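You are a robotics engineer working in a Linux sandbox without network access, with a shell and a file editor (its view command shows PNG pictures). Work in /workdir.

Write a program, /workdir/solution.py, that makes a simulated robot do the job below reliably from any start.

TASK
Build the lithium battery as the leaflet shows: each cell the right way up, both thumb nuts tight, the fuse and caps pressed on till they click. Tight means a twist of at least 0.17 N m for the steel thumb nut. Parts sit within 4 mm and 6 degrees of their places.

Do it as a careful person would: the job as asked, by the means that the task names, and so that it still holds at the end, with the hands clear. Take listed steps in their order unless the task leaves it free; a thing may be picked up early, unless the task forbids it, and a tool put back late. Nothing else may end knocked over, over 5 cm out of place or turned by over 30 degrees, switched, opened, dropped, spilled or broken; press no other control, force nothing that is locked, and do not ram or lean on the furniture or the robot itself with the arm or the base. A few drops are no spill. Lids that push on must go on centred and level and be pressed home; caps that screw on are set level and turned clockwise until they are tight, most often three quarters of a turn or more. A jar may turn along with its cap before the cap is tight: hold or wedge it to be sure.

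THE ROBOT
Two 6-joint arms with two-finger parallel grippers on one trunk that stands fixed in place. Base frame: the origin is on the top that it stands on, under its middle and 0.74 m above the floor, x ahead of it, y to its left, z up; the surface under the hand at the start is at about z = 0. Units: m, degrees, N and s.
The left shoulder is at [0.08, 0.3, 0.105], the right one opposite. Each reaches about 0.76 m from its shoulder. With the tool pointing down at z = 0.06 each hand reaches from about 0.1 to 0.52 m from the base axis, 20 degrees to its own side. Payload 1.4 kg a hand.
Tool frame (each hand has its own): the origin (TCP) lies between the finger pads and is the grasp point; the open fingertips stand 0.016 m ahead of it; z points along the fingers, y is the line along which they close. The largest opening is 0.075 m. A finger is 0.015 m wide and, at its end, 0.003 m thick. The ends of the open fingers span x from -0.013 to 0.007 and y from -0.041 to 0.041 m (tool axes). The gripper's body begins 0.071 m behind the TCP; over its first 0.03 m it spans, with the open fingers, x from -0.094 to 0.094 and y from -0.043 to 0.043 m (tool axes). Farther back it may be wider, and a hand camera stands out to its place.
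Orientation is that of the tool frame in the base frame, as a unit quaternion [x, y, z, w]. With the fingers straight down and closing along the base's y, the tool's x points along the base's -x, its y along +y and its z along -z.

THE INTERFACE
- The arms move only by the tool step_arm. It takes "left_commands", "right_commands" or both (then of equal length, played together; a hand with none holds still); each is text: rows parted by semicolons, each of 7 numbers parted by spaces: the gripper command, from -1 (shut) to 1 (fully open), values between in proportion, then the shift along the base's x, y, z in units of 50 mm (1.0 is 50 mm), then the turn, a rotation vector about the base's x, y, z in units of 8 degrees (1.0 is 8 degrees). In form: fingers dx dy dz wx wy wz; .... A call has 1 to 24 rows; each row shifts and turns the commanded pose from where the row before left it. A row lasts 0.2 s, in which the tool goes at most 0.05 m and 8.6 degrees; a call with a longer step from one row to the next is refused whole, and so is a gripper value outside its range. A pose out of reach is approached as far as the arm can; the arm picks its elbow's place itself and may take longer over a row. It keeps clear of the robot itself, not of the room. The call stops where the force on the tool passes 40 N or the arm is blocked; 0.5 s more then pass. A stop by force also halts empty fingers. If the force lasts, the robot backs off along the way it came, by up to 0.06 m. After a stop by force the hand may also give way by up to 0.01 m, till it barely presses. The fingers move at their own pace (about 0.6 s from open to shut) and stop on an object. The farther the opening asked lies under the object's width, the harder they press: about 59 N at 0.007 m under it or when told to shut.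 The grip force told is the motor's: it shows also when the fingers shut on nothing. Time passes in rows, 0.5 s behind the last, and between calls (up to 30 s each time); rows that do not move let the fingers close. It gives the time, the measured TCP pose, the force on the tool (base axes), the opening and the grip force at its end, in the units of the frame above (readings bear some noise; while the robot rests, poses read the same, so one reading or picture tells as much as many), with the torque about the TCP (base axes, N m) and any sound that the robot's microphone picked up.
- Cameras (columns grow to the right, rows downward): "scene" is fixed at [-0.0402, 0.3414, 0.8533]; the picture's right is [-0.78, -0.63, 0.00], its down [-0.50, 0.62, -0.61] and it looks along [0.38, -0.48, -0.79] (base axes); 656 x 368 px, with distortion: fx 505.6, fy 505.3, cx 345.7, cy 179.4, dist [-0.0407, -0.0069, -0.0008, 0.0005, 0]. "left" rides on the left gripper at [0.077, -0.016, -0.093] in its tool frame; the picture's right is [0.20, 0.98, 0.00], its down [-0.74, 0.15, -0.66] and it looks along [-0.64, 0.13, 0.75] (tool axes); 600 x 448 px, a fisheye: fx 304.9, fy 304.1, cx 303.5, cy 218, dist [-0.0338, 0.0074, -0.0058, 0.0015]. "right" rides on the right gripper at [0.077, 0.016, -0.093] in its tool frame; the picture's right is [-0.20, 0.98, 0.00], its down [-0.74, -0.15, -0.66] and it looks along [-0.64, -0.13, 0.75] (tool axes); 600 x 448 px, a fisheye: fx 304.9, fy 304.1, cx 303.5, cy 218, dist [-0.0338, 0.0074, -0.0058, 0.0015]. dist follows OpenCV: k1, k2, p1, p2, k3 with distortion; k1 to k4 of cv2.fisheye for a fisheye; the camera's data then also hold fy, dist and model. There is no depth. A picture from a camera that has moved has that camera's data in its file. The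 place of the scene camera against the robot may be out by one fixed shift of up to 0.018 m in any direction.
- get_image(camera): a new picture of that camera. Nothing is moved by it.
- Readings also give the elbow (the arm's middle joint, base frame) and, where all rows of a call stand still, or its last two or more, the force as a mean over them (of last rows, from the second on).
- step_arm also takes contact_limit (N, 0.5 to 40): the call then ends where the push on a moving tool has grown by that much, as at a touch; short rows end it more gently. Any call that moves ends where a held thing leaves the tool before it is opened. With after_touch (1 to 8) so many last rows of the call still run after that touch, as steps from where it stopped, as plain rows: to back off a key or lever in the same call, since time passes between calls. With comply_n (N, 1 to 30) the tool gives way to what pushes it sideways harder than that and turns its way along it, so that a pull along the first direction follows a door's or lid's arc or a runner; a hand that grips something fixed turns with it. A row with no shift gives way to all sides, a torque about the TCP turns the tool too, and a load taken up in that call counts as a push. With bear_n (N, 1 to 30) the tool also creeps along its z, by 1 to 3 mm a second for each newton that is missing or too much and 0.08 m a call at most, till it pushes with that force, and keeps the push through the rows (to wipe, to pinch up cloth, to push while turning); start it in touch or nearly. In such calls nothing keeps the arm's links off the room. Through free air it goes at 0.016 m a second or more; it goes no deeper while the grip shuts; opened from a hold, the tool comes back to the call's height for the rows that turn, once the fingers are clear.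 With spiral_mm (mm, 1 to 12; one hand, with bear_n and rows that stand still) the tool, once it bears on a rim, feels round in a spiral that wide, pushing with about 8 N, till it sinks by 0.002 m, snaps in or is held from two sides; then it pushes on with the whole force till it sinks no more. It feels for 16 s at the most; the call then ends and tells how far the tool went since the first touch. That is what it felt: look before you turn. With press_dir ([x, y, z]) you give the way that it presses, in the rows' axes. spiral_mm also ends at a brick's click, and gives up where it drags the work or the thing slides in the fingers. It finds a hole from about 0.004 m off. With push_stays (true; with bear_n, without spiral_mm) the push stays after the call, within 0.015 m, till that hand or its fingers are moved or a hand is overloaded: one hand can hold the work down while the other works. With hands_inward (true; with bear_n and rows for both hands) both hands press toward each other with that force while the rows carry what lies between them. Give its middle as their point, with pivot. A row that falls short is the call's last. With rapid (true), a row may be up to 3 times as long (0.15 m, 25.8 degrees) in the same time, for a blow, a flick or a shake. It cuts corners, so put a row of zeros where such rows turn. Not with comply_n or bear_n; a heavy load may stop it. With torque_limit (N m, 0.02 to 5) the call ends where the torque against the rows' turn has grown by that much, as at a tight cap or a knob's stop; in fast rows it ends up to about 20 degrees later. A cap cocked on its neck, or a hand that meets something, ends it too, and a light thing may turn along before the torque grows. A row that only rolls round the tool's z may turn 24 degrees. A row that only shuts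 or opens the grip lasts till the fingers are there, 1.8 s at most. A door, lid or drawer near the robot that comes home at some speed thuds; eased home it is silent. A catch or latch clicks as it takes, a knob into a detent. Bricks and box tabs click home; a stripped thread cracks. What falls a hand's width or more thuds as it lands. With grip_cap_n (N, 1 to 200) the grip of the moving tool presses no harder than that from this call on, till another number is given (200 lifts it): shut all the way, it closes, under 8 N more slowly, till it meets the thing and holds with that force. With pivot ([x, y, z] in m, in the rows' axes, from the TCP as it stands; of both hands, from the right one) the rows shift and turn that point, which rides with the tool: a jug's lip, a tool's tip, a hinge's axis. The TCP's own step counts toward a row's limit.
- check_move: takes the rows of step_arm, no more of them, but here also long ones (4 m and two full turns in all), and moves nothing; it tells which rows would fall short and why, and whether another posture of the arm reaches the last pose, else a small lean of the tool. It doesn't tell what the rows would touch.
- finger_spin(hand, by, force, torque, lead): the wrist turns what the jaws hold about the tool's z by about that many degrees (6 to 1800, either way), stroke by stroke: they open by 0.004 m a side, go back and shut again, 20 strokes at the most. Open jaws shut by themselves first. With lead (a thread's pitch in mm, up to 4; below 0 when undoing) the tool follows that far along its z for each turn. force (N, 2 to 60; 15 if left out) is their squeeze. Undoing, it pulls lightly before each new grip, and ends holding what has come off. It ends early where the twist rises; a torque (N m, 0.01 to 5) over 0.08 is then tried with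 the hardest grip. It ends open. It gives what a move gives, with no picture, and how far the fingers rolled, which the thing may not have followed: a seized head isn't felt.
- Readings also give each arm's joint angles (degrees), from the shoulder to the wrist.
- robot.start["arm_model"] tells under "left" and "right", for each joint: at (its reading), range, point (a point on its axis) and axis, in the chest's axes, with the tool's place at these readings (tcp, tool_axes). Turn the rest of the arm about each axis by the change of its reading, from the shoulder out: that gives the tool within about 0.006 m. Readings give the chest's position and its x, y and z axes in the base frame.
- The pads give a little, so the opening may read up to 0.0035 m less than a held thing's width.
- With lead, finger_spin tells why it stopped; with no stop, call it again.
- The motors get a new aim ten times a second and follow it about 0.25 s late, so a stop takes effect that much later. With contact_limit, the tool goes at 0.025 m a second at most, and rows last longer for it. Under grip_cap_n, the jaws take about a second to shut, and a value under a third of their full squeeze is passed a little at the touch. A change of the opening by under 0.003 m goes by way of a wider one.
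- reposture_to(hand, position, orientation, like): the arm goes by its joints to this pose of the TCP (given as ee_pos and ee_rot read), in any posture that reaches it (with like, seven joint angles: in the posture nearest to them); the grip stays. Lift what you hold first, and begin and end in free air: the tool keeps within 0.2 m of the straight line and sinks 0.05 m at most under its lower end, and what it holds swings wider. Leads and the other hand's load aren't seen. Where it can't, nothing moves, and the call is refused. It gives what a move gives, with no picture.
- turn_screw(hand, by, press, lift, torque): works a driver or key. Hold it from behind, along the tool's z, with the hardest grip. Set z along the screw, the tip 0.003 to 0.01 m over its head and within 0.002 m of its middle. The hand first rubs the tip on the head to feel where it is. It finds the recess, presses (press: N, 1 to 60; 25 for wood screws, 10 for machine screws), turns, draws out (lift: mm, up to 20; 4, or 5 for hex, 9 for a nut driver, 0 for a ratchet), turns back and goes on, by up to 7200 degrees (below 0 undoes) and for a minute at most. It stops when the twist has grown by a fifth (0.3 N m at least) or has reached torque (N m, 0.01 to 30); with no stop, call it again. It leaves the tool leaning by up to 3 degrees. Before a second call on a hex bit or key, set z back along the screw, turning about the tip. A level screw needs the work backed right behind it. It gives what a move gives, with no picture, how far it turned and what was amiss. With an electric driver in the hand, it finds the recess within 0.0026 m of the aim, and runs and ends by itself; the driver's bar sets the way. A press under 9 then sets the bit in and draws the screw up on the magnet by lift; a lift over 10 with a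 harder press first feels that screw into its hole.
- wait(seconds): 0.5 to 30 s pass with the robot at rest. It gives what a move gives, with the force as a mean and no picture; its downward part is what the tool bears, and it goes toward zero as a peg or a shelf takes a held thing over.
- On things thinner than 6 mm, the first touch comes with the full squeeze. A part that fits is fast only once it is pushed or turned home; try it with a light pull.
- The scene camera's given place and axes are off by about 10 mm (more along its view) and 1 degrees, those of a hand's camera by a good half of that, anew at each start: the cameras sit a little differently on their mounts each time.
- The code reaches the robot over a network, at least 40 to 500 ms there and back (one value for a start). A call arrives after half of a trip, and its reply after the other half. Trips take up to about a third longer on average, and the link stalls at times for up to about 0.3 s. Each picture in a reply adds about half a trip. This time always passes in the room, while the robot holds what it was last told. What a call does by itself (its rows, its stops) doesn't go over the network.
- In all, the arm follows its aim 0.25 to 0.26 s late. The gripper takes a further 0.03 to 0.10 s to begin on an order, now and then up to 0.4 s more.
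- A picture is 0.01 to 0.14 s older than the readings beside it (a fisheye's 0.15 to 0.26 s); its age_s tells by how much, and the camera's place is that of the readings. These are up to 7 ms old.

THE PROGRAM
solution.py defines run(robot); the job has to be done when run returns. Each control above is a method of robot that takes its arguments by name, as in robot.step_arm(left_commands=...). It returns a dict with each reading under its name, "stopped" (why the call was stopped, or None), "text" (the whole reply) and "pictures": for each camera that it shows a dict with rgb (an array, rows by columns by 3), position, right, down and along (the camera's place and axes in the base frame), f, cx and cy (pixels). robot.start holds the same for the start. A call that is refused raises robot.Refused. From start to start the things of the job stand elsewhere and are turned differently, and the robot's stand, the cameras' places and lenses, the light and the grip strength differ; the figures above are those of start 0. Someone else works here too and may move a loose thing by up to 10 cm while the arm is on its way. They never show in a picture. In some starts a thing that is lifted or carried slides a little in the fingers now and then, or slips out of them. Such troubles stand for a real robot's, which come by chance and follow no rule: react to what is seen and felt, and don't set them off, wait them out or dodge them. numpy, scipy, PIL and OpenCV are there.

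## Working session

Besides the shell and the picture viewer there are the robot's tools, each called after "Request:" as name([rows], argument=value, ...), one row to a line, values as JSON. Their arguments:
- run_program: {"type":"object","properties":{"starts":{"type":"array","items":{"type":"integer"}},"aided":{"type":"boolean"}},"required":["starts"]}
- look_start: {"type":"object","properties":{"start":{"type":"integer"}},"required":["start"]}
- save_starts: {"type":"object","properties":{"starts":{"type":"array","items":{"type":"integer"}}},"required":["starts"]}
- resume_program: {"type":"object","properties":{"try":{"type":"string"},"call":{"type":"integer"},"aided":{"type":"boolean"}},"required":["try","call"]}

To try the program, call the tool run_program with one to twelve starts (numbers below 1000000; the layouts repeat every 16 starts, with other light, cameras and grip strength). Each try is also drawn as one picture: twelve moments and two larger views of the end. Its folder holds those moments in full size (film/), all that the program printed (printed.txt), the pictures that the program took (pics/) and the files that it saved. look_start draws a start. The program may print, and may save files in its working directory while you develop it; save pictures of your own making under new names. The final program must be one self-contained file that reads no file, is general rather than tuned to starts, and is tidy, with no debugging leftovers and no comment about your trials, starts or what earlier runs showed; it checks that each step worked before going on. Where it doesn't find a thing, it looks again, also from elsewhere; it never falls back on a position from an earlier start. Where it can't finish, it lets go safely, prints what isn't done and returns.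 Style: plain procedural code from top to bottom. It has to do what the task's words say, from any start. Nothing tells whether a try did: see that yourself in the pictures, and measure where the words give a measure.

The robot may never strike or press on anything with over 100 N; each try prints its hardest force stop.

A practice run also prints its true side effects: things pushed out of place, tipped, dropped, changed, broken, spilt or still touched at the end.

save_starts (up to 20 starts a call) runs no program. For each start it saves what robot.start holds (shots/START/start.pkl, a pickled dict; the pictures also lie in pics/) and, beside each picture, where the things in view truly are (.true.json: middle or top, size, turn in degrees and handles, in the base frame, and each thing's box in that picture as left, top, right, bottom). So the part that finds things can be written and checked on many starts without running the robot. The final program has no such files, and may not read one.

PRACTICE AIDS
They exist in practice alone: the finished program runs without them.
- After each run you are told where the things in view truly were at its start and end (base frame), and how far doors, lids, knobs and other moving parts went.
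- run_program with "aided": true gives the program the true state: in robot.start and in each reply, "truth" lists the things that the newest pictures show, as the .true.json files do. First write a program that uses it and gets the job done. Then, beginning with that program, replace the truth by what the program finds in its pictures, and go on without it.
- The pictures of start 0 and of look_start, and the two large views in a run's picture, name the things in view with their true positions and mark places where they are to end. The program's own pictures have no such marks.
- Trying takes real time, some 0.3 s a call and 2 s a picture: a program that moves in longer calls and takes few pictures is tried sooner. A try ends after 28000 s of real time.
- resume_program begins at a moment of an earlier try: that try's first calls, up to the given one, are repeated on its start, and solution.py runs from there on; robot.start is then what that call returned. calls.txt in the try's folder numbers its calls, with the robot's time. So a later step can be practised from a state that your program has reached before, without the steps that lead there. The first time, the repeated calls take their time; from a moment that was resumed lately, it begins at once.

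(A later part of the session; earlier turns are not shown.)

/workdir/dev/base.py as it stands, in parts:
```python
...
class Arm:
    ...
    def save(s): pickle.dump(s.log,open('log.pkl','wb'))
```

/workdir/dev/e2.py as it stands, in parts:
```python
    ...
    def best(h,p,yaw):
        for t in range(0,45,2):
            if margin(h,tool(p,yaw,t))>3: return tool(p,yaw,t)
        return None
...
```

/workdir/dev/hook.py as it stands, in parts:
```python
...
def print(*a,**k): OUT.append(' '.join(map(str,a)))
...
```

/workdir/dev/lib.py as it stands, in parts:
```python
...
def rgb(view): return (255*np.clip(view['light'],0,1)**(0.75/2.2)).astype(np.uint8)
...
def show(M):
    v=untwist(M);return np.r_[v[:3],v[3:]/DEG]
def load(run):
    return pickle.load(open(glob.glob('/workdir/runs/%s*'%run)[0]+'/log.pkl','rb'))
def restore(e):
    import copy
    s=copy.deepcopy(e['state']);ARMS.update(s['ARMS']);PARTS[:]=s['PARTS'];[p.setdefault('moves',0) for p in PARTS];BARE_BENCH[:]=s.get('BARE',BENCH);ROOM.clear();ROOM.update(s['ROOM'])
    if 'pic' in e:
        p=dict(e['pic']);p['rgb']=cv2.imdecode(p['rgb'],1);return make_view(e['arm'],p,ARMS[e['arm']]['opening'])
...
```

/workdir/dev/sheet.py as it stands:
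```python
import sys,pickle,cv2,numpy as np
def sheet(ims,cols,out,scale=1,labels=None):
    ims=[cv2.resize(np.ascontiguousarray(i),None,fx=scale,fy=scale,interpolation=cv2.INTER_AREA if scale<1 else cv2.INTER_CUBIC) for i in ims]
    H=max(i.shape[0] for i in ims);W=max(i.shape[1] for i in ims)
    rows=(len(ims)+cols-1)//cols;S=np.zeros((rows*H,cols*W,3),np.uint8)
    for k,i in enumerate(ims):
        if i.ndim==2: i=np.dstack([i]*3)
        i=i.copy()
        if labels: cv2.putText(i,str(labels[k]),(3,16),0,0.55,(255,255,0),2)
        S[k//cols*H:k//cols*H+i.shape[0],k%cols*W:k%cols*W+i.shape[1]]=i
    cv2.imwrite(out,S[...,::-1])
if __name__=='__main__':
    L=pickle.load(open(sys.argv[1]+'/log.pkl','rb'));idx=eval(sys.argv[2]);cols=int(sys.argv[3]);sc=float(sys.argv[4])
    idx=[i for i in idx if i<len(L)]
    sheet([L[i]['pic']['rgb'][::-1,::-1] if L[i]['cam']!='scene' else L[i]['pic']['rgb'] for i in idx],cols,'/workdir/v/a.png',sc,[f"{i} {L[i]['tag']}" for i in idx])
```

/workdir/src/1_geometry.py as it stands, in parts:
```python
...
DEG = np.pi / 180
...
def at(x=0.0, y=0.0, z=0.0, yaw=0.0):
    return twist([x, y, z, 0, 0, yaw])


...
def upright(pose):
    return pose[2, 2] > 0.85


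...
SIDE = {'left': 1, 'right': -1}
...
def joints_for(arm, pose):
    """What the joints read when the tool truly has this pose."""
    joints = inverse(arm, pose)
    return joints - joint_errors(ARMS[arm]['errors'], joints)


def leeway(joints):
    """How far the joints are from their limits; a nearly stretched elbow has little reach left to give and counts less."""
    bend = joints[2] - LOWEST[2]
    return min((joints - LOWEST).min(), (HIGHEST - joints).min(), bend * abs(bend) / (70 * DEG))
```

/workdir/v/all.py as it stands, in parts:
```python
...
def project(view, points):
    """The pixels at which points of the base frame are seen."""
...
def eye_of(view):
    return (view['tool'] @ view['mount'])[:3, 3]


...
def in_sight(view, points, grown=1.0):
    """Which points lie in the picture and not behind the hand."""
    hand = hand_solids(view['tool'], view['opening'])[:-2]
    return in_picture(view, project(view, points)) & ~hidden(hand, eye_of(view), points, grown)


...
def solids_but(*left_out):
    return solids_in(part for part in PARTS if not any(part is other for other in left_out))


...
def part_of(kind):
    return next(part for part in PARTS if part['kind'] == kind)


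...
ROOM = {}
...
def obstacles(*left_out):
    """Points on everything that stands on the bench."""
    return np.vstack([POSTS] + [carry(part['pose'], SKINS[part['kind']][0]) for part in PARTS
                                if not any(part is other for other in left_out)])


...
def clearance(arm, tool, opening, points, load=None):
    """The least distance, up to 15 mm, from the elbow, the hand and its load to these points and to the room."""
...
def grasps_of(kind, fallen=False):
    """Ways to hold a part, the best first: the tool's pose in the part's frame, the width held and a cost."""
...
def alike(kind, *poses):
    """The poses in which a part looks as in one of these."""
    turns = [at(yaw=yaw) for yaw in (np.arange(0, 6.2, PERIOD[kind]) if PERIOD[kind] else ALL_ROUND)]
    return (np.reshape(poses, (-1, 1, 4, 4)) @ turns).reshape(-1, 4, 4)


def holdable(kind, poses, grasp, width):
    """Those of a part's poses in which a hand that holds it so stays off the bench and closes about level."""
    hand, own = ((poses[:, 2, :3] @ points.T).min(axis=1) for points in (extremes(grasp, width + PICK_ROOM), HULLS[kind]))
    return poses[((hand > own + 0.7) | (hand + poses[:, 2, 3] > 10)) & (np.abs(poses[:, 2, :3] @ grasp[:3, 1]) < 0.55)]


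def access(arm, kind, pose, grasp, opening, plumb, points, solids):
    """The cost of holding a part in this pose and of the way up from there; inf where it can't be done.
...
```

```bash
cd /workdir; cat src/5_find.py; cat dev/pl5.py dev/pl4.py dev/lib.py
```

```text
# ---------------------------------------------------------------- the parts on the bench

# Every part that has been found: its kind, its pose, and the seat it has been put into, if any.
PARTS = []
NEEDED = {'holder': 1, 'cover': 1, 'frame': 1, 'plus cell': 4, 'minus cell': 4, 'wide link': 1, 'red link': 1,
          'black link': 1, 'fuse': 1, 'red cap': 1, 'nut': 2, 'black cap': 1}
STANDING = np.array([8, 8, 1, 0.4 * DEG, 0.4 * DEG, 8 * DEG])
SURE, VERY_SURE = 0.25, 0.45
FLAT = np.cos(3 * DEG)


def solids_in(parts):
    return [planes for part in parts for planes in solids_of(part['kind'], part['pose'])]


def solids_but(*left_out):
    return solids_in(part for part in PARTS if not any(part is other for other in left_out))


def overlaps(kind, pose, parts):
    """Whether a part in this pose would take up the place of one of these; one that isn't level may rest on another."""
    for part in parts:
        if min(pose[2, 2], part['pose'][2, 2]) > FLAT:
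            taken = gap(SHAPES[part['kind']][0], carry(inv(part['pose']) @ pose, SKINS[kind][0])).min() < -3
        else:
            taken = distance(solids_of(part['kind'], part['pose']), middle_of(kind, pose)[None]) < min(core(kind)[3:5]) / 5
        if taken:
            return True
    return False


def judge(view, kind, pose, others, spread=STANDING, reaches=(6, 4, 2.5, 1.5)):
    """Fits a guess. Returns the pose, how sure it is (0 to 1) and how well the view shows it."""
    fitted, support, _ = fit(view, kind, pose, spread, others, reaches, at(*middle_of(kind, pose)))
    match, shown = colour_match(view, kind, fitted, others)
    return fitted, support * match * (shown > 0.35), (shown > 0.35) * shown ** 2 / norm(eye_of(view) - pose[:3, 3]) ** 2


def credit(view, kind, pose, others):
    """How sure a fitted pose is against other ways of lying, which needs it to leave no edges over."""
    match, shown = colour_match(view, kind, pose, others)
    return agreement(view, kind, pose, others) * np.sqrt(match) * (shown > 0.35)


def verdict(views, kind, pose, others):
    """Fits a guess in the views that show it best. Returns the pose and how sure it is."""
    best = sorted(views, key=lambda view: -colour_match(view, kind, pose, others)[1] / norm(eye_of(view) - pose[:3, 3]))
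    poses, sures, worths = zip(*[judge(view, kind, pose, others) for view in best[:3]])
    return poses[np.argmax(np.multiply(sures, worths))], np.dot(sures, worths) / (sum(worths) + 1e-12)


def standing_finds(views, kind, area, known):
    """Poses of standing parts of this kind other than the known ones, each with how sure it is."""
    turns = [at(), at(yaw=np.pi)][:1 + (PERIOD[kind] > np.pi)]
    return [max((verdict(views, kind, guess @ turned, solids_in(known)) for turned in turns), key=lambda found: found[1])
            for guess in guesses(views, kind, area, NEEDED[kind] + 6) if not overlaps(kind, guess, known)]


def patches(view, kind, area, others):
    """Points just over the bench at which a small patch of a part's main colour is seen that nothing known accounts for."""
    _, _, _, width, _, _, _, colour = core(kind)
    grid = level_grid(*(np.arange(low - 40, high + 40, 2.0) for low, high in area), 10)
    coloured = LIKENESS[COLOURS.index(colour)][colours_at(view, grid)] == 1
    coloured[coloured] = ~hidden(others, eye_of(view), grid[coloured], 1)
    _, labels, sizes, _ = cv2.connectedComponentsWithStats(cv2.morphologyEx(np.uint8(coloured), cv2.MORPH_OPEN, np.ones((2, 2))))
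    small = np.float32((labels > 0) & (sizes[labels, 2:4].max(axis=2) < 2.5 * width))
    merit = cv2.GaussianBlur(small, (0, 0), 0.18 * width) - cv2.GaussianBlur(small, (0, 0), 0.45 * width)
    peaks = (merit >= cv2.dilate(merit, np.ones((11, 11)))) & (merit > 0.12)
    peaks[peaks] = ~hidden(ROOM.values(), eye_of(view), grid[peaks], 4)
    return grid[peaks][np.argsort(-merit[peaks])][:3]


def askew_finds(view, kind, area, others):
    """Poses of a wide, flat part that may rest on something else."""
    starts = [guess @ at(yaw=yaw) for height in (0, 18) for guess in guesses([view], kind, area, 2, height)
              for yaw in (0, np.pi)[:1 + (PERIOD[kind] > np.pi)]]
    fits = [judge(view, kind, start, others, LOOSE * [1, 1, 1, 3, 3, 1], (20, 14, *REACHES)) for start in starts]
    return [pose for pose, sure, _ in fits if pose[2, 2] < FLAT and sure > VERY_SURE]


def fallen_finds(view, kind, area, others):
    """Poses of a part that has fallen over: for each patch of its colour, the best fit of each way of lying."""
    eye, found = eye_of(view), []
    shifts = [at(*np.multiply(shift, core(kind)[3] / 4.5)) for shift in itertools.product((-1, 0, 1), repeat=2)]
    for patch, (lean, side) in itertools.product(patches(view, kind, area, others), FALLS[kind]):
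        rest = at(5 * (lean == 180)) @ lying(kind, lean * DEG, side * DEG)
        x, y, _ = eye + (patch - eye) * (eye[2] - 1.3 * middle_of(kind, rest)[2]) / (eye[2] - patch[2])
        rough = [judge(view, kind, at(x, y, 0, yaw) @ rest, others, reaches=(10, 6)) for yaw in ALL_ROUND]
        rough.sort(key=lambda entry: -entry[1])
        fine = [judge(view, kind, shift @ entry[0], others)[0] for entry in rough[:3] for shift in shifts]
        found.append(max(fine, key=lambda pose: credit(view, kind, pose, others)))
    return found


def in_the_open(view, kind, pose, others):
    """Whether a find has bare bench about it, as a mark on the wall or the leaflet has not."""
    middle = middle_of(kind, pose)
    ring = outline(disc(*middle[:2], norm(carry(pose, HULLS[kind]) - middle, axis=1).max() + 10, 0, 0), middle[2])[:, :3]
    seen = colours_at(view, ring)[0][~hidden(others, eye_of(view), ring, 2)]
    bare = (seen == COLOURS.index('bench')).sum() >= 0.7 * (seen > 0).sum()
    return bare and distance(ROOM.values(), middle[None]) > 16 and remoteness(pose) > 105


def finds_after_fall(view, kind, area):
    """Poses of a part that may lie in any way, each with how sure it is; one that stands is given the benefit of doubt."""
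    others = solids_in(PARTS)
    poses = [pose for pose, sure in standing_finds([view], kind, area, PARTS) if sure > least_sure(kind)]
    poses += (fallen_finds if kind in FALLS else askew_finds)(view, kind, area, others)
    found = [(pose, credit(view, kind, pose, others) + 0.05 * (pose[2, 2] > FLAT)) for pose in poses
             if kind not in SMALL or in_the_open(view, kind, pose, others)]
    return [(pose, sure) for pose, sure in found if sure > 0.35]


def least_sure(kind):
    return VERY_SURE if kind in LANDMARKS else SURE


def missing(kind):
    return NEEDED[kind] - sum(part['kind'] == kind for part in PARTS)


def loose():
    return [part for part in PARTS if part['seat'] is None]


def seated():
    return [part for part in PARTS if part['seat'] is not None]


def is_known(part):
    return any(other is part for other in PARTS)


def forget(part):
    PARTS[:] = [other for other in PARTS if other is not part]


def adopt(finds):
    """Adds to PARTS the surest of these finds, listed by kind, as far as such parts are missing. Returns the new parts."""
    known = len(PARTS)
    for _, kind, pose in sorted(((sure, kind, pose) for kind in finds for pose, sure in finds[kind]), key=lambda entry: -entry[0]):
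        if missing(kind) and not overlaps(kind, pose, PARTS):
            PARTS.append({'kind': kind, 'pose': pose, 'seat': None, 'moves': 0})
    return PARTS[known:]


def find_parts(views, kinds, area):
    adopt({kind: [(pose, sure) for pose, sure in standing_finds(views, kind, area, PARTS) if sure > SURE] for kind in kinds})


def part_of(kind):
    return next(part for part in PARTS if part['kind'] == kind)


def marks_shown(views, pose):
    """Above zero where the holder's red plus marks are seen as this pose expects them, below where they lack."""
    marks = carry(pose, [[[x + dx, -47.5, 13 + dz] for dx in (-3, 0, 3) for dz in (-3, 0, 3)] for x in COLUMNS[::2]])
    votes = 0
    for view in views:
        towards = eye_of(view) - marks.mean(axis=(0, 1))
        facing = -towards @ pose[:3, 1] / norm(towards)
        for mark, seen in zip(marks, colours_at(view, marks)):
            if facing > 0.3 and seen.all() and not hidden(solids_but(part_of('holder')), eye_of(view), mark, 2).any():
                votes += facing * (1 if (seen == COLOURS.index('red')).sum() > 1 else -1)
    return votes


# ---------------------------------------------------------------- the room

# The wall on the right, the leaflet ahead and the wiring board on the left, as solids.
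ROOM = {}
BARE_BENCH = list(BENCH)
LEAFLET_WIDTH, LEAFLET_LEAN, BOARD_HEIGHT = 424, 0.3, 95


def first_run(covered):
    """For each row, the index at which a long covered stretch begins; NaN where there is none."""
    runs = np.lib.stride_tricks.sliding_window_view(covered, 12, axis=1).all(axis=2)
    return np.where(runs.any(axis=1), runs.argmax(axis=1), np.nan)


def map_room(views):
    """Finds where the bare bench ends around the holder. Returns the area in which parts can lie."""
    x, y = part_of('holder')['pose'][:2, 3]
    xs, ys = np.arange(200, 700, 4), y + np.arange(-560, 561, 4)
    grid = level_grid(xs, ys, 0)
    seen = np.array([colours_at(view, grid) for view in views])
    covered = (seen > 0).any(axis=0) & ~(seen == COLOURS.index('bench')).any(axis=0)
    for part in PARTS:
        covered &= gap(SHAPES[part['kind']][0], carry(inv(part['pose']), grid)) > 3
    middle, near = len(ys) // 2, xs < 480
    wall = y - 4 * np.nanpercentile(first_run(covered[near, middle::-1]), 60)
    board = y + 4 * np.nanmedian(np.append(first_run(covered[near, middle:]), 140))
    feet = 480 + 4 * first_run(covered[~near].T)
    usual = np.nanmedian(feet[np.abs(ys - y) < 150])
    on = (np.abs(feet - usual) < 20) & (ys > wall + 20) & (ys < board - 20)
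    counts = np.convolve(on, np.ones(LEAFLET_WIDTH // 4), 'same')
    ends = ys[counts == counts.max()].mean() + np.array([-0.5, 0.5]) * (LEAFLET_WIDTH + 10)
    line_of_foot = np.polyfit(ys[on], feet[on], 1)
    ROOM['leaflet'] = faces([(np.polyval(line_of_foot, end) + dx, end, z) for end in ends
                             for dx, z in ((0, 0), (200, 0), (300 * LEAFLET_LEAN, 300))])
    ROOM['wall'] = np.array([[0, 1, 0, -wall]])
    ROOM['board'] = np.array([[0, -1, 0, board], [0, 0, 1, -BOARD_HEIGHT]])
    return (60, usual + 40), (wall, board)

exec(open('/workdir/dev/lib.py').read())
def tag(w): return w and '%s%.2f/%d %s lean%.0f'%(w['arm'][0],w['cost'],round(np.arcsin(w['grasp'][2,0])/DEG),'seat' if 'seat' in w else w['end'][:2,3].round(),np.arccos(np.clip(w['end'][2,2],-1,1))/DEG)
for a in sys.argv[1:]:
    r,c,kind=a.split(':');L=load(r);e=min(L,key=lambda e:abs(e['state']['calls']-int(c)));restore({'state':e['state']})
    seat=next(s for n,S in steps() for k,s in S if k==kind);t=time.time();p,w=next_move(kind,seat);print(a,p and p['kind'],tag(w),'t%.0f'%(time.time()-t),part_of(kind)['pose'][2,3])
exec(open('/workdir/dev/lib.py').read())
L=load(sys.argv[1]);e=min(L,key=lambda e:abs(e['state']['calls']-int(sys.argv[2])));restore({'state':e['state']});kind=sys.argv[3];seat=at(z=76) if kind=='frame' else at(z=85)
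p=part_of(kind);anchor=part_of('holder');goal = at(*anchor['pose'][:2, 3], anchor['seat'][2, 3], yaw_of(anchor['pose'])) @ seat;plumb=CLEAR[kind]+8
pts=obstacles(p);so=solids_but(p)
for g,w,c in grasps_of(kind):
  for arm in SIDE:
    a=[access(arm,kind,q,g,w+13,20,pts,so) for q in alike(kind,p['pose'])];b=[access(arm,kind,q,g,w+6,plumb,pts,so) for q in alike(kind,goal)]
    sl=[min(leeway(joints_for(arm, at(z=h) @ q@g)) for h in (-3, plumb)) / DEG for q in alike(kind,goal)]
    if min(b)<9 or max(sl)>0: print(arm,g[:3,3].round(),round(yaw_of(g)/DEG),round(np.arcsin(g[2,0])/DEG),np.round(a,2),np.round(b,2),np.round(sl))
print([q[:2,3] for q in free_places(p,rests_of(p,yaw_of(goal)))])
import glob,pickle,sys,os,time
sys.path.insert(0,'/workdir/dev')
exec(compile(''.join(open(f).read() for f in sorted(glob.glob('/workdir/src/[0-9]*.py'))),'/workdir/v/all.py','exec'))
open('/workdir/v/all.py','w').write(''.join(open(f).read() for f in sorted(glob.glob('/workdir/src/[0-9]*.py'))))
from sheet import sheet
np.set_printoptions(suppress=True,linewidth=200,precision=2)
SETS=sorted(glob.glob('/workdir/runs/00[78]_start*'),key=lambda s:int(s.split('start')[1])%16)
def reset():
    for a in SIDE: ARMS[a]=dict(errors=np.zeros(8),mount=GIVEN_MOUNT[a].copy())
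def rgb(view): return (255*np.clip(view['light'],0,1)**(0.75/2.2)).astype(np.uint8)
def draw(view,items,s=2,crop=None,others=()):
    im=cv2.resize(rgb(view),None,fx=s,fy=s,interpolation=cv2.INTER_CUBIC);U=[]
    for it in items:
        kind,pose=it[:2]
        E=visible_edges(view,kind,pose,others)
        if not len(E): continue
        u=project(view,carry(pose,E[:,:3]));U.append(u)
        for p in (u+0.5)*s-0.5: cv2.circle(im,tuple((p*16).round().astype(int)),14,it[2] if len(it)>2 else (0,255,0),-1,cv2.LINE_AA,4)
    if crop is not None and U:
        u=np.vstack(U);a=np.maximum(u.min(0)-crop,0).astype(int)*s;b=(u.max(0)+crop).astype(int)*s;im=im[a[1]:b[1],a[0]:b[0]]
    return im[::-1,::-1]
def show(M):
    v=untwist(M);return np.r_[v[:3],v[3:]/DEG]
def load(run):
    return pickle.load(open(glob.glob('/workdir/runs/%s*'%run)[0]+'/log.pkl','rb'))
def restore(e):
    import copy
    s=copy.deepcopy(e['state']);ARMS.update(s['ARMS']);PARTS[:]=s['PARTS'];[p.setdefault('moves',0) for p in PARTS];BARE_BENCH[:]=s.get('BARE',BENCH);ROOM.clear();ROOM.update(s['ROOM'])
    if 'pic' in e:
        p=dict(e['pic']);p['rgb']=cv2.imdecode(p['rgb'],1);return make_view(e['arm'],p,ARMS[e['arm']]['opening'])
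def pics(run): return [e for e in load(run) if 'pic' in e]
```

```bash
cd /workdir; export OMP_NUM_THREADS=1; cat > dev/pl6.py <<'E'
exec(open('/workdir/dev/lib.py').read())
r,c,kind=sys.argv[1].split(':');L=load(r);e=min(L,key=lambda e:abs(e['state']['calls']-int(c)));restore({'state':e['state']})
p=part_of(kind);pts=obstacles(p);so=solids_but(p);print(show(p['pose']),p['pose'][2,:3],{k:v.round(2) for k,v in ROOM.items() if k!='leaflet'})
from collections import Counter
C=Counter();best=[]
for g,w,cost in grasps_of(kind,not upright(p['pose'])):
  for arm in SIDE:
    for q in holdable(kind,alike(kind,p['pose']),g,w):
        tool=q@g
        sl=min(leeway(joints_for(arm,at(z=h)@tool)) for h in (-3,20))/DEG
        room=clearance(arm,tool,w+13,pts)
        a=access(arm,kind,q,g,w+13,20,pts,so)
        C[arm,sl>3,room>1,a<9]+=1
        best.append((min(sl-3,room-1),arm,round(sl,1),round(room,1),round(a,2),tool[:3,2].round(2),(joints_for(arm,tool)/DEG).round()))
print(C)
for b in sorted(best,key=lambda b:-b[0])[:8]: print(b[1:])
E
python3 dev/pl6.py "045_start100:385:red link"; python3 dev/pl6.py 045_start93:927:fuse; R=045 python3 dev/map.py 100:385 93:927
```

```text
[524.94 240.29   5.76 -97.67 -59.23 -82.51] [ 0.99  0.   -0.17] {'wall': array([[  0.  ,   1.  ,   0.  , 445.55]]), 'board': array([[  0.  ,  -1.  ,   0.  , 302.45],
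       [  0.  ,   0.  ,   1.  , -95.  ]])}
Counter({('right', np.False_, np.False_, False): 36, ('left', np.False_, np.False_, False): 20, ('left', np.True_, np.False_, False): 16})
('left', np.float64(22.2), np.float64(-3.8), inf, array([ 0.12,  0.24, -0.96]), array([ -4.,  43.,  68.,  62., -11., -69.]))
('right', np.float64(-6.4), np.float64(-3.8), inf, array([ 0.12,  0.24, -0.96]), array([50., 77., 14., 74., -3., -9.]))
('right', np.float64(-6.4), np.float64(-0.7), inf, array([-0.13,  0.28, -0.95]), array([ 47.,  78.,  14.,  81., -17.,  -8.]))
('right', np.float64(-6.4), np.float64(-6.3), inf, array([-0.18,  0.2 , -0.96]), array([ 47.,  78.,  14.,  85., -16.,  -9.]))
('left', np.float64(18.7), np.float64(-9.3), inf, array([ 0.08,  0.16, -0.98]), array([ -2.,  45.,  64.,  65.,  -6., -68.]))
('right', np.float64(-6.4), np.float64(-9.3), inf, array([ 0.08,  0.16, -0.98]), array([50., 77., 14., 78., -2., -9.]))
('left', np.float64(19.5), np.float64(-10.0), inf, array([ 0.08,  0.16, -0.98]), array([ -2.,  46.,  65.,  64.,  -6., -68.]))
('right', np.float64(-6.4), np.float64(-10.0), inf, array([ 0.08,  0.16, -0.98]), array([50., 77., 14., 78., -2., -9.]))
[253.13 -47.83   0.     0.     0.    79.34] [0. 0. 1.] {'wall': array([[  0.  ,   1.  ,   0.  , 487.89]]), 'board': array([[  0.  ,  -1.  ,   0.  , 264.11],
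       [  0.  ,   0.  ,   1.  , -95.  ]])}
Counter({('left', np.False_, np.False_, False): 52, ('right', np.True_, np.False_, False): 46, ('right', np.False_, np.False_, False): 42, ('left', np.True_, np.False_, False): 36})
('left', np.float64(45.1), np.float64(-0.4), inf, array([ 0.75, -0.14, -0.64]), array([-77.,  14., 118.,  16., -43., -54.]))
('right', np.float64(37.4), np.float64(-0.4), inf, array([ 0.75, -0.14, -0.64]), array([ 70.,   8., 125.,  40.,  51.,  77.]))
('left', np.float64(45.1), np.float64(-0.4), inf, array([ 0.75, -0.14, -0.64]), array([-77.,  14., 118.,  16., -43., -54.]))
('right', np.float64(37.4), np.float64(-0.4), inf, array([ 0.75, -0.14, -0.64]), array([ 70.,   8., 125.,  40.,  51.,  77.]))
('left', np.float64(3.1), np.float64(-0.4), inf, array([ 0.46, -0.09, -0.88]), array([-79.,  17., 116.,  31., -25., 115.]))
('right', np.float64(21.8), np.float64(-0.4), inf, array([ 0.46, -0.09, -0.88]), array([ 73.,  11., 125.,  44.,  29., -96.]))
('left', np.float64(3.1), np.float64(-0.4), inf, array([ 0.46, -0.09, -0.88]), array([-79.,  17., 116.,  31., -25., 115.]))
('right', np.float64(21.8), np.float64(-0.4), inf, array([ 0.46, -0.09, -0.88]), array([ 73.,  11., 125.,  44.,  29., -96.]))
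```

View /workdir/v/a.png

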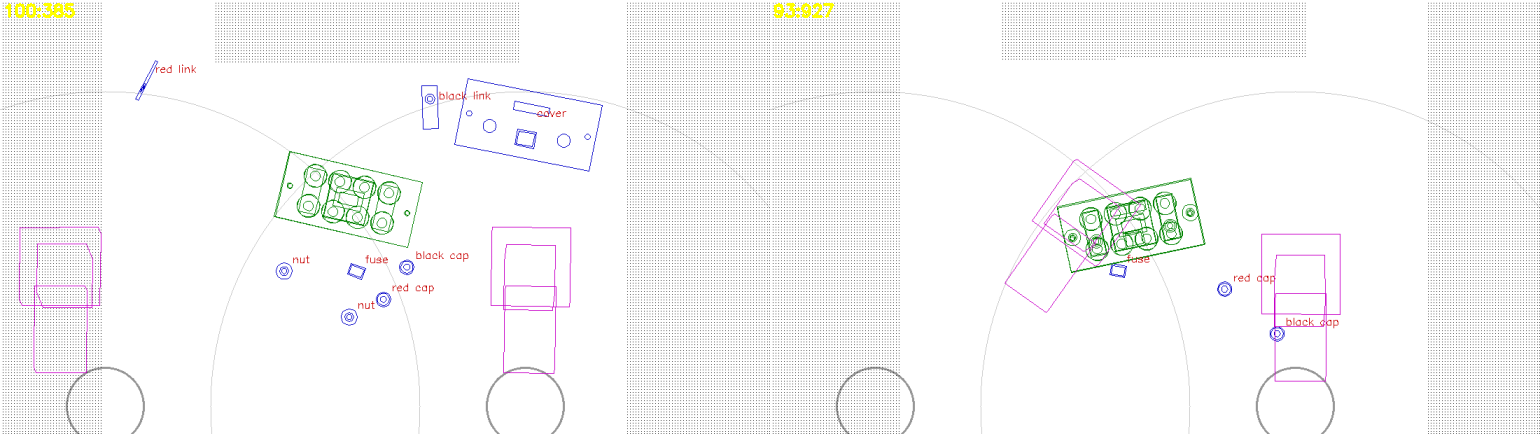

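```bash
cd /workdir; ls runs/045_start100* runs/045_start100*/film; ls shots | head -30; python3 - <<'E'
import json,glob
for f in sorted(glob.glob('/workdir/shots/*/pics/*scene*.true.json'))[:40:6]:
    d=json.load(open(f));print(f)
    L=d if isinstance(d,list) else d.get('things',d)
    for t in L:
        n=str(t.get('name',t))
        if not any(k in n for k in ('cell','nut','cap','link','fuse')): print('  ',{k:v for k,v in t.items() if k!='box'})
E
```

```text
runs/045_start100:
calls.txt
film
film.png
log.pkl
out.txt
pics
printed.txt
solution.py

runs/045_start100/film:
00_0s.png
01_27s.png
02_93s.png
03_120s.png
04_159s.png
05_227s.png
06_288s.png
07_408s.png
08_516s.png
09_640s.png
10_888s.png
11_950s.png
0
1
10
11
12
13
14
15
2
3
4
5
6
7
8
9
/workdir/shots/10/pics/000_scene.true.json
   {'name': 'grey battery cover', 'centre': [0.422, -0.371, 0.016], 'size': [0.196, 0.096, 0.031], 'yaw': -93.0, 'tilt': 0, 'foot_top_z': [0.0, 0.031]}
```

View /workdir/runs/045_start100/film/11_950s.png

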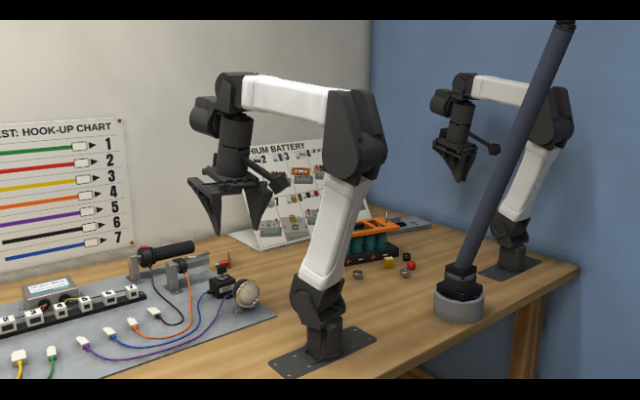

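```bash
cd /workdir; cat dev/lg.sh dev/full.py dev/hook.py; W=170 dev/lg.sh 045_start100 40 v
```

```text
#!/bin/bash
# lg.sh run [last n lines] [v]: compact log
f=$(ls -d /workdir/runs/$1*|head -1)/out.txt
if [ -z "$3" ]; then grep -v "next_aim\|approach True\|reach_for True\|enter True\|push_home True\|leave True\|swing_to\|^      off\|head pan\|# put" $f; else grep -v "head pan\|next_aim  @\|swing_to -" $f; fi | cut -c1-${W:-125} | tail -${2:-1000}
VERB=[1]
def spy(name,level,fmt):
    f=globals()[name]
    def g(*a,**k):
        r=f(*a,**k)
        if VERB[0]>=level: print('  '*level+name,fmt(r,*a,**k),'@%d'%CALLS[0])
        return r
    globals()[name]=g
spy('sight',3,lambda r,v,p,*a,**k:'%s %s s%.2f n%d'%(p['kind'],show(inv(p['pose'])@r[0]),r[1],r[2]))
spy('height_over',2,lambda r,p,A,s:'%.1f %s'%(r,show(inv(A['pose']@s)@p['pose'])));spy('sight_stack',3,lambda r,*a:'%s %s'%(r,show(part_of('holder')['pose'])));spy('glance',1,lambda r,*a:r)
spy('pick',1,lambda r,robot,p,w:'%s %s %s c%.2f tilt%.0f w%.1f %s'%(r,p['kind'],w['arm'],w['cost'],np.arcsin(w['grasp'][2,0])/DEG,ARMS[w['arm']]['opening'],show(p['in hand']@w['grasp']) if r else ''))
for n in('approach','enter','push_home','leave','set_down'): spy(n,1,lambda r,*a:r)
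spy('gauge',1,lambda r,robot,arm,g:'%s %s'%(r,show(ARMS[arm]['held']['in hand'])[:3]))
spy('next_aim',2,lambda r,m,c:r if m else '')
for n in('search','free_hand','reach_for','tighten'): spy(n,1,lambda r,*a:r)
spy('run_nut',1,lambda r,robot,n,s,a:'%s %s %.1f range %.0f'%(r,s['arm'],a/TURN,(s['last']-s['first'])/DEG))
spy('survey',1,lambda r,*a:'%s %s'%(r,[(p['kind'],*p['pose'][:2,3].round().astype(int).tolist()) for p in PARTS]))
_bi=build_in
def build_in(robot,kind,seat):
    mark('begin '+kind);LIMIT[0]=CALLS[0]+900;return _bi(robot,kind,seat)
_fa=fasten
def fasten(*a):
    mark('fasten');LIMIT[0]=CALLS[0]+500;return _fa(*a)
spy('swing_to',2,lambda r,robot,n,s,a,*x,**k:'%.0f->%.0f T%.2f'%(a/DEG,angle_of(n,s)/DEG,r[s['arm']+'_wrist_torque'][2]) if k else '-')
_nu=nudge;_wa=watch
def watch(robot,arm,anchor,insist=False):
    r=_wa(robot,arm,anchor,insist);p=ARMS[arm]['held']
    if not r: print('    watch False holds',holds(arm),'@%d'%CALLS[0])
    elif SEAT: print('      off',show(inv(anchor['pose']@SEAT[0])@p['pose']),'F',np.array(robot.last[arm+'_contact_force']),'@%d'%CALLS[0])
    return r
SEAT=[];_pi=put_in
def put_in(robot,arm,seat):
    SEAT[:]=[seat];mark('put '+ARMS[arm]['held']['kind']);return _pi(robot,arm,seat)
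_sl=sight_load
def sight_load(view,fresh=False):
    p=ARMS[view['arm']]['held'];b=p['in hand'];r=_sl(view,fresh)
    if not fresh and p['in hand'] is not b: print('    SLID',show(inv(b)@p['in hand']),'z%.0f'%p['pose'][2,3],'@%d'%CALLS[0])
    return r
def lie(p): return '%s(%.0f,%.0f lean%.0f)'%(p['kind'],*p['pose'][:2,3],np.arccos(np.clip(p['pose'][2,2],-1,1))/DEG)
_ad=adopt
def adopt(finds):
    r=_ad(finds)
    if r and ROOM and seated(): print('  adopt',*map(lie,r),'@%d'%CALLS[0])
    return r
_fo=forget
def forget(p):
    import sys
    n=sys._getframe(1).f_code.co_name
    if n not in('make_way','look_closer'): print('  forget',lie(p),n,'@%d'%CALLS[0])
    _fo(p)
spy('plan_rescue',1,lambda r,p:'%s %s'%(lie(p),r and '%s c%.2f lean%.0f'%(r['arm'],r['cost'],np.arccos(np.clip(r['end'][2,2],-1,1))/DEG)))
spy('make_way',1,lambda r,*a:r[0] and lie(r[0]));spy('came_out',1,lambda r,*a:r)
def dev(robot):
    VERB[0]=2;main(robot);mark('end')
# ---- development hooks (not part of the final program)
import builtins
OUT=[]
def print(*a,**k): OUT.append(' '.join(map(str,a)))
import pickle,copy,time,base64,zlib,traceback
np.set_printoptions(suppress=True,linewidth=220,precision=1)
LIMIT=[1e9];TAIL=4;LOG=[];CALLS=[0];NP=[0];T0=time.time()
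def show(M):
    v=untwist(M);return np.r_[v[:3],v[3:]/DEG]
class Wrap:
    def __init__(s,r): s.r=r;s.start=r.start;s.Refused=r.Refused
    def __getattr__(s,n):
        def f(**k):
            assert CALLS[0]<LIMIT[0],'dev limit'
            r=getattr(s.r,n)(**k);CALLS[0]+=1
            if n=='get_image': NP[0]+=1;s.pic=r['pictures'][k['camera']]
            else:
                s.last=r
                if r.get('stopped'): print('  STOP@%d'%CALLS[0],r['stopped'])
                for l in r['text'].split('\n'):
                    if not l.startswith(('t:','left','right','chest','stop')) and l.strip(): print('  TEXT@%d'%CALLS[0],l[:300])
            return r
        return f
def state(): return copy.deepcopy(dict(ARMS=ARMS,PARTS=PARTS,ROOM=ROOM,BARE=BARE_BENCH,FAILED=FAILED,calls=CALLS[0]))
_look=look
def look(robot,arm):
    import sys
    v=_look(robot,arm);p=dict(robot.pic);p['rgb']=cv2.imencode('.png',p['rgb'])[1]
    LOG.append(dict(tag=sys._getframe(1).f_code.co_name,arm=arm,pic=p,state=state()));return v
def mark(tag):
    LOG.append(dict(tag=tag,state=state()));print('# %s call %d pic %d t %.0f cpu %.0f'%(tag,CALLS[0],sum('pic' in e for e in LOG),time.time()-T0,time.process_time()))
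def run(robot):
    w=Wrap(robot)
    try:
        if 'STATE' in globals():
            s=pickle.loads(zlib.decompress(base64.b64decode(STATE)));ARMS.update(s['ARMS']);PARTS[:]=s['PARTS'];[p.setdefault('moves',0) for p in PARTS];ROOM.update(s['ROOM']);CALLS[0]=s['calls'];BARE_BENCH[:]=s.get('BARE',BENCH);FAILED[:]=s.get('FAILED',[])
            for a in ARMS.values(): a.setdefault('aim',a['joints']+PLAY*a['heading'])
        dev(w)
    except Exception: print(traceback.format_exc()[-1500:])
    open('out.txt','w').write('\n'.join(OUT)+'\n');builtins.print('\n'.join(l[:200] for l in OUT[-TAIL:]))
    pickle.dump(LOG,open('log.pkl','wb'))
  gauge True [ 3.6 -0.1 24.3] @343
      off [-0.9 -0.4 18.5 -0.5  0.3  0.1] F [ 0.  -0.3 -1.4] @345
  approach True @345
      off [-0.2 -2.2  9.9 -0.3  0.1  0.1] F [ 0.6 -0.1 -1.3] @348
      off [ 1.2 -0.4 12.5  0.1 -0.3 -0.3] F [-0.6  1.6 -1.8] @350
      off [ 0.3 -0.9 13.3  0.1 -0.1 -0.1] F [-0.1 -0.5 -1.8] @352
      off [-0.4 -2.6  8.9 -0.1  0.1 -0.2] F [-0.2 -1.1  2.8] @354
    height_over 9.0 [-0.4 -2.6  8.9 -0.1  0.1 -0.2] @354
    next_aim [-1.5  1. ] @354
      off [ 0.1 -1.3 12.8  0.1 -0.2 -0.3] F [ 0.5 -1.4 -0.8] @356
      off [-3.3  0.6 14.4  0.2  0.   0.2] F [-1.8  0.6 -1.5] @358
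      off [-1.5  0.9 13.1  0.1 -0.2  0.2] F [-0.6 -0.1  0.2] @360
      off [-0.8  0.6 -0.2 -0.6  0.5  0.1] F [-0.9  1.6 -1.3] @362
    height_over 0.3 [-0.8  0.6 -0.2 -0.6  0.5  0.1] @362
  enter True @362
      off [-0.8  0.6 -0.   0.1  0.   0.1] F [-1.6  1.3  3.9] @364
    height_over 0.0 [-0.8  0.6 -0.   0.1  0.   0.1] @364
  push_home True @364
  leave True @368
# begin red link call 368 pic 142 t 1448 cpu 183
  reach_for True @375
  STOP@377 stopped in row 9 (left hand): the held thing left the tool; the commanded pose is now the measured one
  pick False red link left c1.14 tilt-8 w0.1  @377
  forget red link(520,222 lean0) free_hand @377
  free_hand None @378
  adopt red link(525,240 lean100) @380
  adopt red link(525,240 lean100) @382
  search True @382
  plan_rescue red link(525,240 lean100) None @382
  plan_rescue red link(525,240 lean100) None @382
  plan_rescue red link(525,240 lean100) None @382
  plan_rescue red link(525,240 lean100) None @382
  plan_rescue red link(525,240 lean100) None @382
  plan_rescue red link(525,240 lean100) None @382
  make_way None @382
A red link could not be put in.
  free_hand None @383
  free_hand None @384
Not done: links, cover, nuts, fuse, caps
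# end call 385 pic 147 t 1613 cpu 276
```

```bash
cd /workdir; export OMP_NUM_THREADS=1; cat > dev/bd.py <<'E'
exec(open('/workdir/dev/lib.py').read())
import PIL.Image
out=[]
for run in sys.argv[1:]:
    L=load(run);S=next(e for e in L if e['tag'].startswith('begin'))['state'];board=S['ROOM']['board'][0,3]
    V=[]
    for e in L:
        if 'pic' in e and e['arm']=='left':
            e['state']['ARMS']['left'].update(errors=S['ARMS']['left']['errors'],mount=S['ARMS']['left']['mount'])
            v=restore(e);P=np.array([[x,board+60,40] for x in (350,450,550)]);ok=in_sight(v,P).sum()
            if ok>=2: V.append((norm(eye_of(v)-[450,board,0]),e['state']['calls'],v))
    V.sort(key=lambda a:a[0]);print(run,board,[(round(a[0]),a[1]) for a in V][:12])
    for _,c,v in [V[i] for i in (0,len(V)//3,len(V)//2)]:
        im=cv2.resize(rgb(v),None,fx=1,fy=1)
        for y,z,col in ((board,0,(255,0,0)),(board,95,(0,0,255))):
            for x in range(200,700,10):
                u=project(v,np.array([[x,y,z]]))[0];cv2.circle(im,tuple(u.round().astype(int)),2 if x%100==0 else 1,col,-1)
        out.append(im[::-1,::-1])
PIL.Image.fromarray(np.vstack([np.hstack(out[i:i+3]) for i in range(0,len(out),3)])).save('/workdir/v/a.png')
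E
python3 dev/bd.py 045_start100 045_start91
```

```text
045_start100 302.4546497615014 [(229, 160), (245, 370), (249, 158), (307, 156), (318, 199), (330, 197), (335, 21), (341, 164), (357, 23), (368, 195), (378, 265), (392, 263)]
045_start91 159.84615760819352 [(336, 21), (351, 25)]
```

View /workdir/v/a.png

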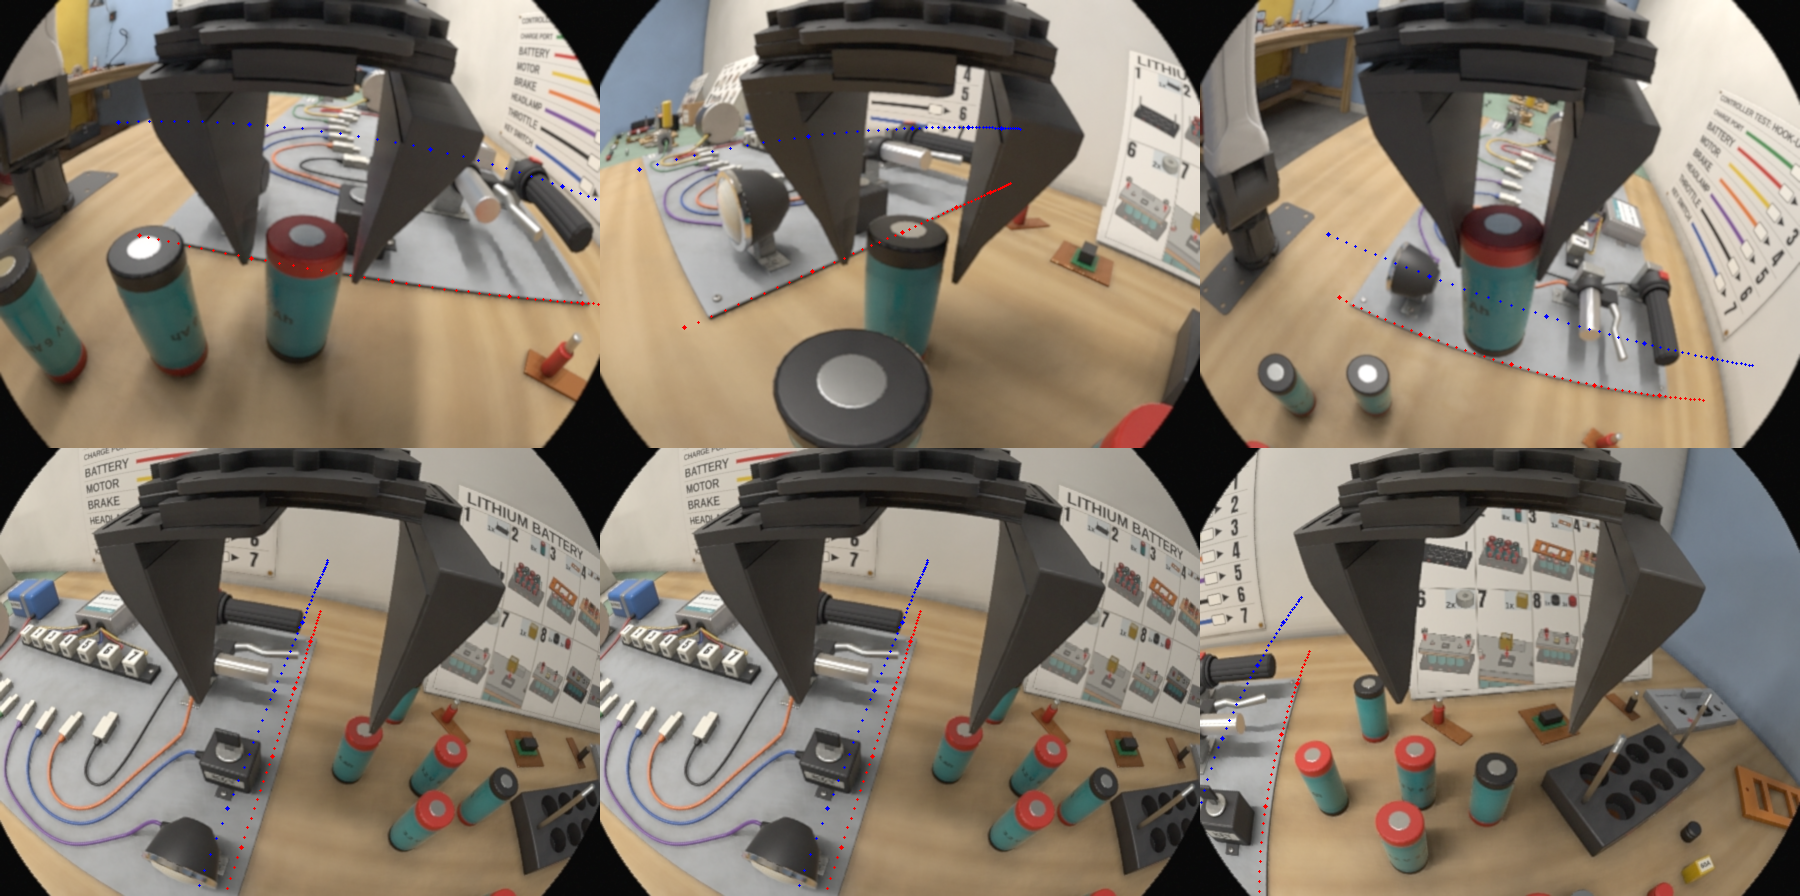

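```bash
cd /workdir; export OMP_NUM_THREADS=1; cat > dev/bd2.py <<'E'
exec(open('/workdir/dev/lib.py').read())
import PIL.Image
run='045_start100';L=load(run);S=next(e for e in L if e['tag'].startswith('begin'))['state'];board=S['ROOM']['board'][0,3]
V=[]
for e in L:
    if 'pic' in e and e['arm']=='left':
        e['state']['ARMS']['left'].update(errors=S['ARMS']['left']['errors'],mount=S['ARMS']['left']['mount'])
        v=restore(e)
        if in_sight(v,np.array([[x,board+60,40] for x in (250,350,450,550)])).sum()>=1: V.append((e['state']['calls'],v))
print([(c,eye_of(v).round().tolist()) for c,v in V])
# items as prisms relative to the board's edge
items=eval(sys.argv[1]);out=[]
for c,v in V:
    if c in eval(sys.argv[2]):
        im=cv2.resize(rgb(v),None,fx=1,fy=1)
        for dy,z,col in items:
            for x in range(200,640,5):
                u=project(v,np.array([[x,board+dy,z]]))[0];cv2.circle(im,tuple(u.round().astype(int)),2 if x%100==0 else 0,col,-1)
        im=np.ascontiguousarray(im[::-1,::-1]);cv2.putText(im,str(c),(5,20),0,0.6,(255,255,0));out.append(im)
out+=[0*out[0]]*(-len(out)%3)
PIL.Image.fromarray(np.vstack([np.hstack(out[i:i+3]) for i in range(0,len(out),3)])).save('/workdir/v/a.png')
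pickle.dump((board,V[:0],{c:{k:v[k] for k in v if k!='light'} for c,v in V}),open('/workdir/v/bd.pkl','wb'))
E
python3 dev/bd2.py "[(0,0,(255,0,0))]" "(21,23,158,160,199,370)"
```

```text
[(21, [246.0, 269.0, 264.0]), (23, [261.0, 149.0, 262.0]), (27, [211.0, 17.0, 252.0]), (29, [319.0, 144.0, 246.0]), (31, [322.0, 145.0, 175.0]), (37, [314.0, 151.0, 270.0]), (92, [284.0, 115.0, 266.0]), (94, [293.0, 111.0, 202.0]), (96, [296.0, 111.0, 170.0]), (100, [267.0, 122.0, 301.0]), (156, [351.0, 142.0, 242.0]), (158, [356.0, 143.0, 167.0]), (160, [356.0, 144.0, 136.0]), (164, [338.0, 146.0, 281.0]), (195, [200.0, 151.0, 224.0]), (197, [201.0, 149.0, 152.0]), (199, [199.0, 150.0, 121.0]), (203, [200.0, 147.0, 267.0]), (261, [159.0, 95.0, 224.0]), (263, [161.0, 98.0, 168.0]), (265, [162.0, 99.0, 136.0]), (269, [147.0, 111.0, 282.0]), (339, [254.0, -38.0, 244.0]), (342, [248.0, -29.0, 176.0]), (345, [253.0, -37.0, 186.0]), (348, [251.0, -37.0, 178.0]), (350, [253.0, -38.0, 180.0]), (352, [252.0, -37.0, 180.0]), (354, [251.0, -36.0, 176.0]), (356, [253.0, -36.0, 180.0]), (358, [254.0, -35.0, 181.0]), (360, [254.0, -36.0, 180.0]), (362, [256.0, -37.0, 167.0]), (364, [253.0, -37.0, 166.0]), (368, [256.0, -38.0, 203.0]), (370, [407.0, 239.0, 233.0]), (372, [415.0, 239.0, 146.0]), (374, [420.0, 238.0, 109.0]), (380, [425.0, 219.0, 235.0]), (382, [451.0, 307.0, 166.0])]
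```

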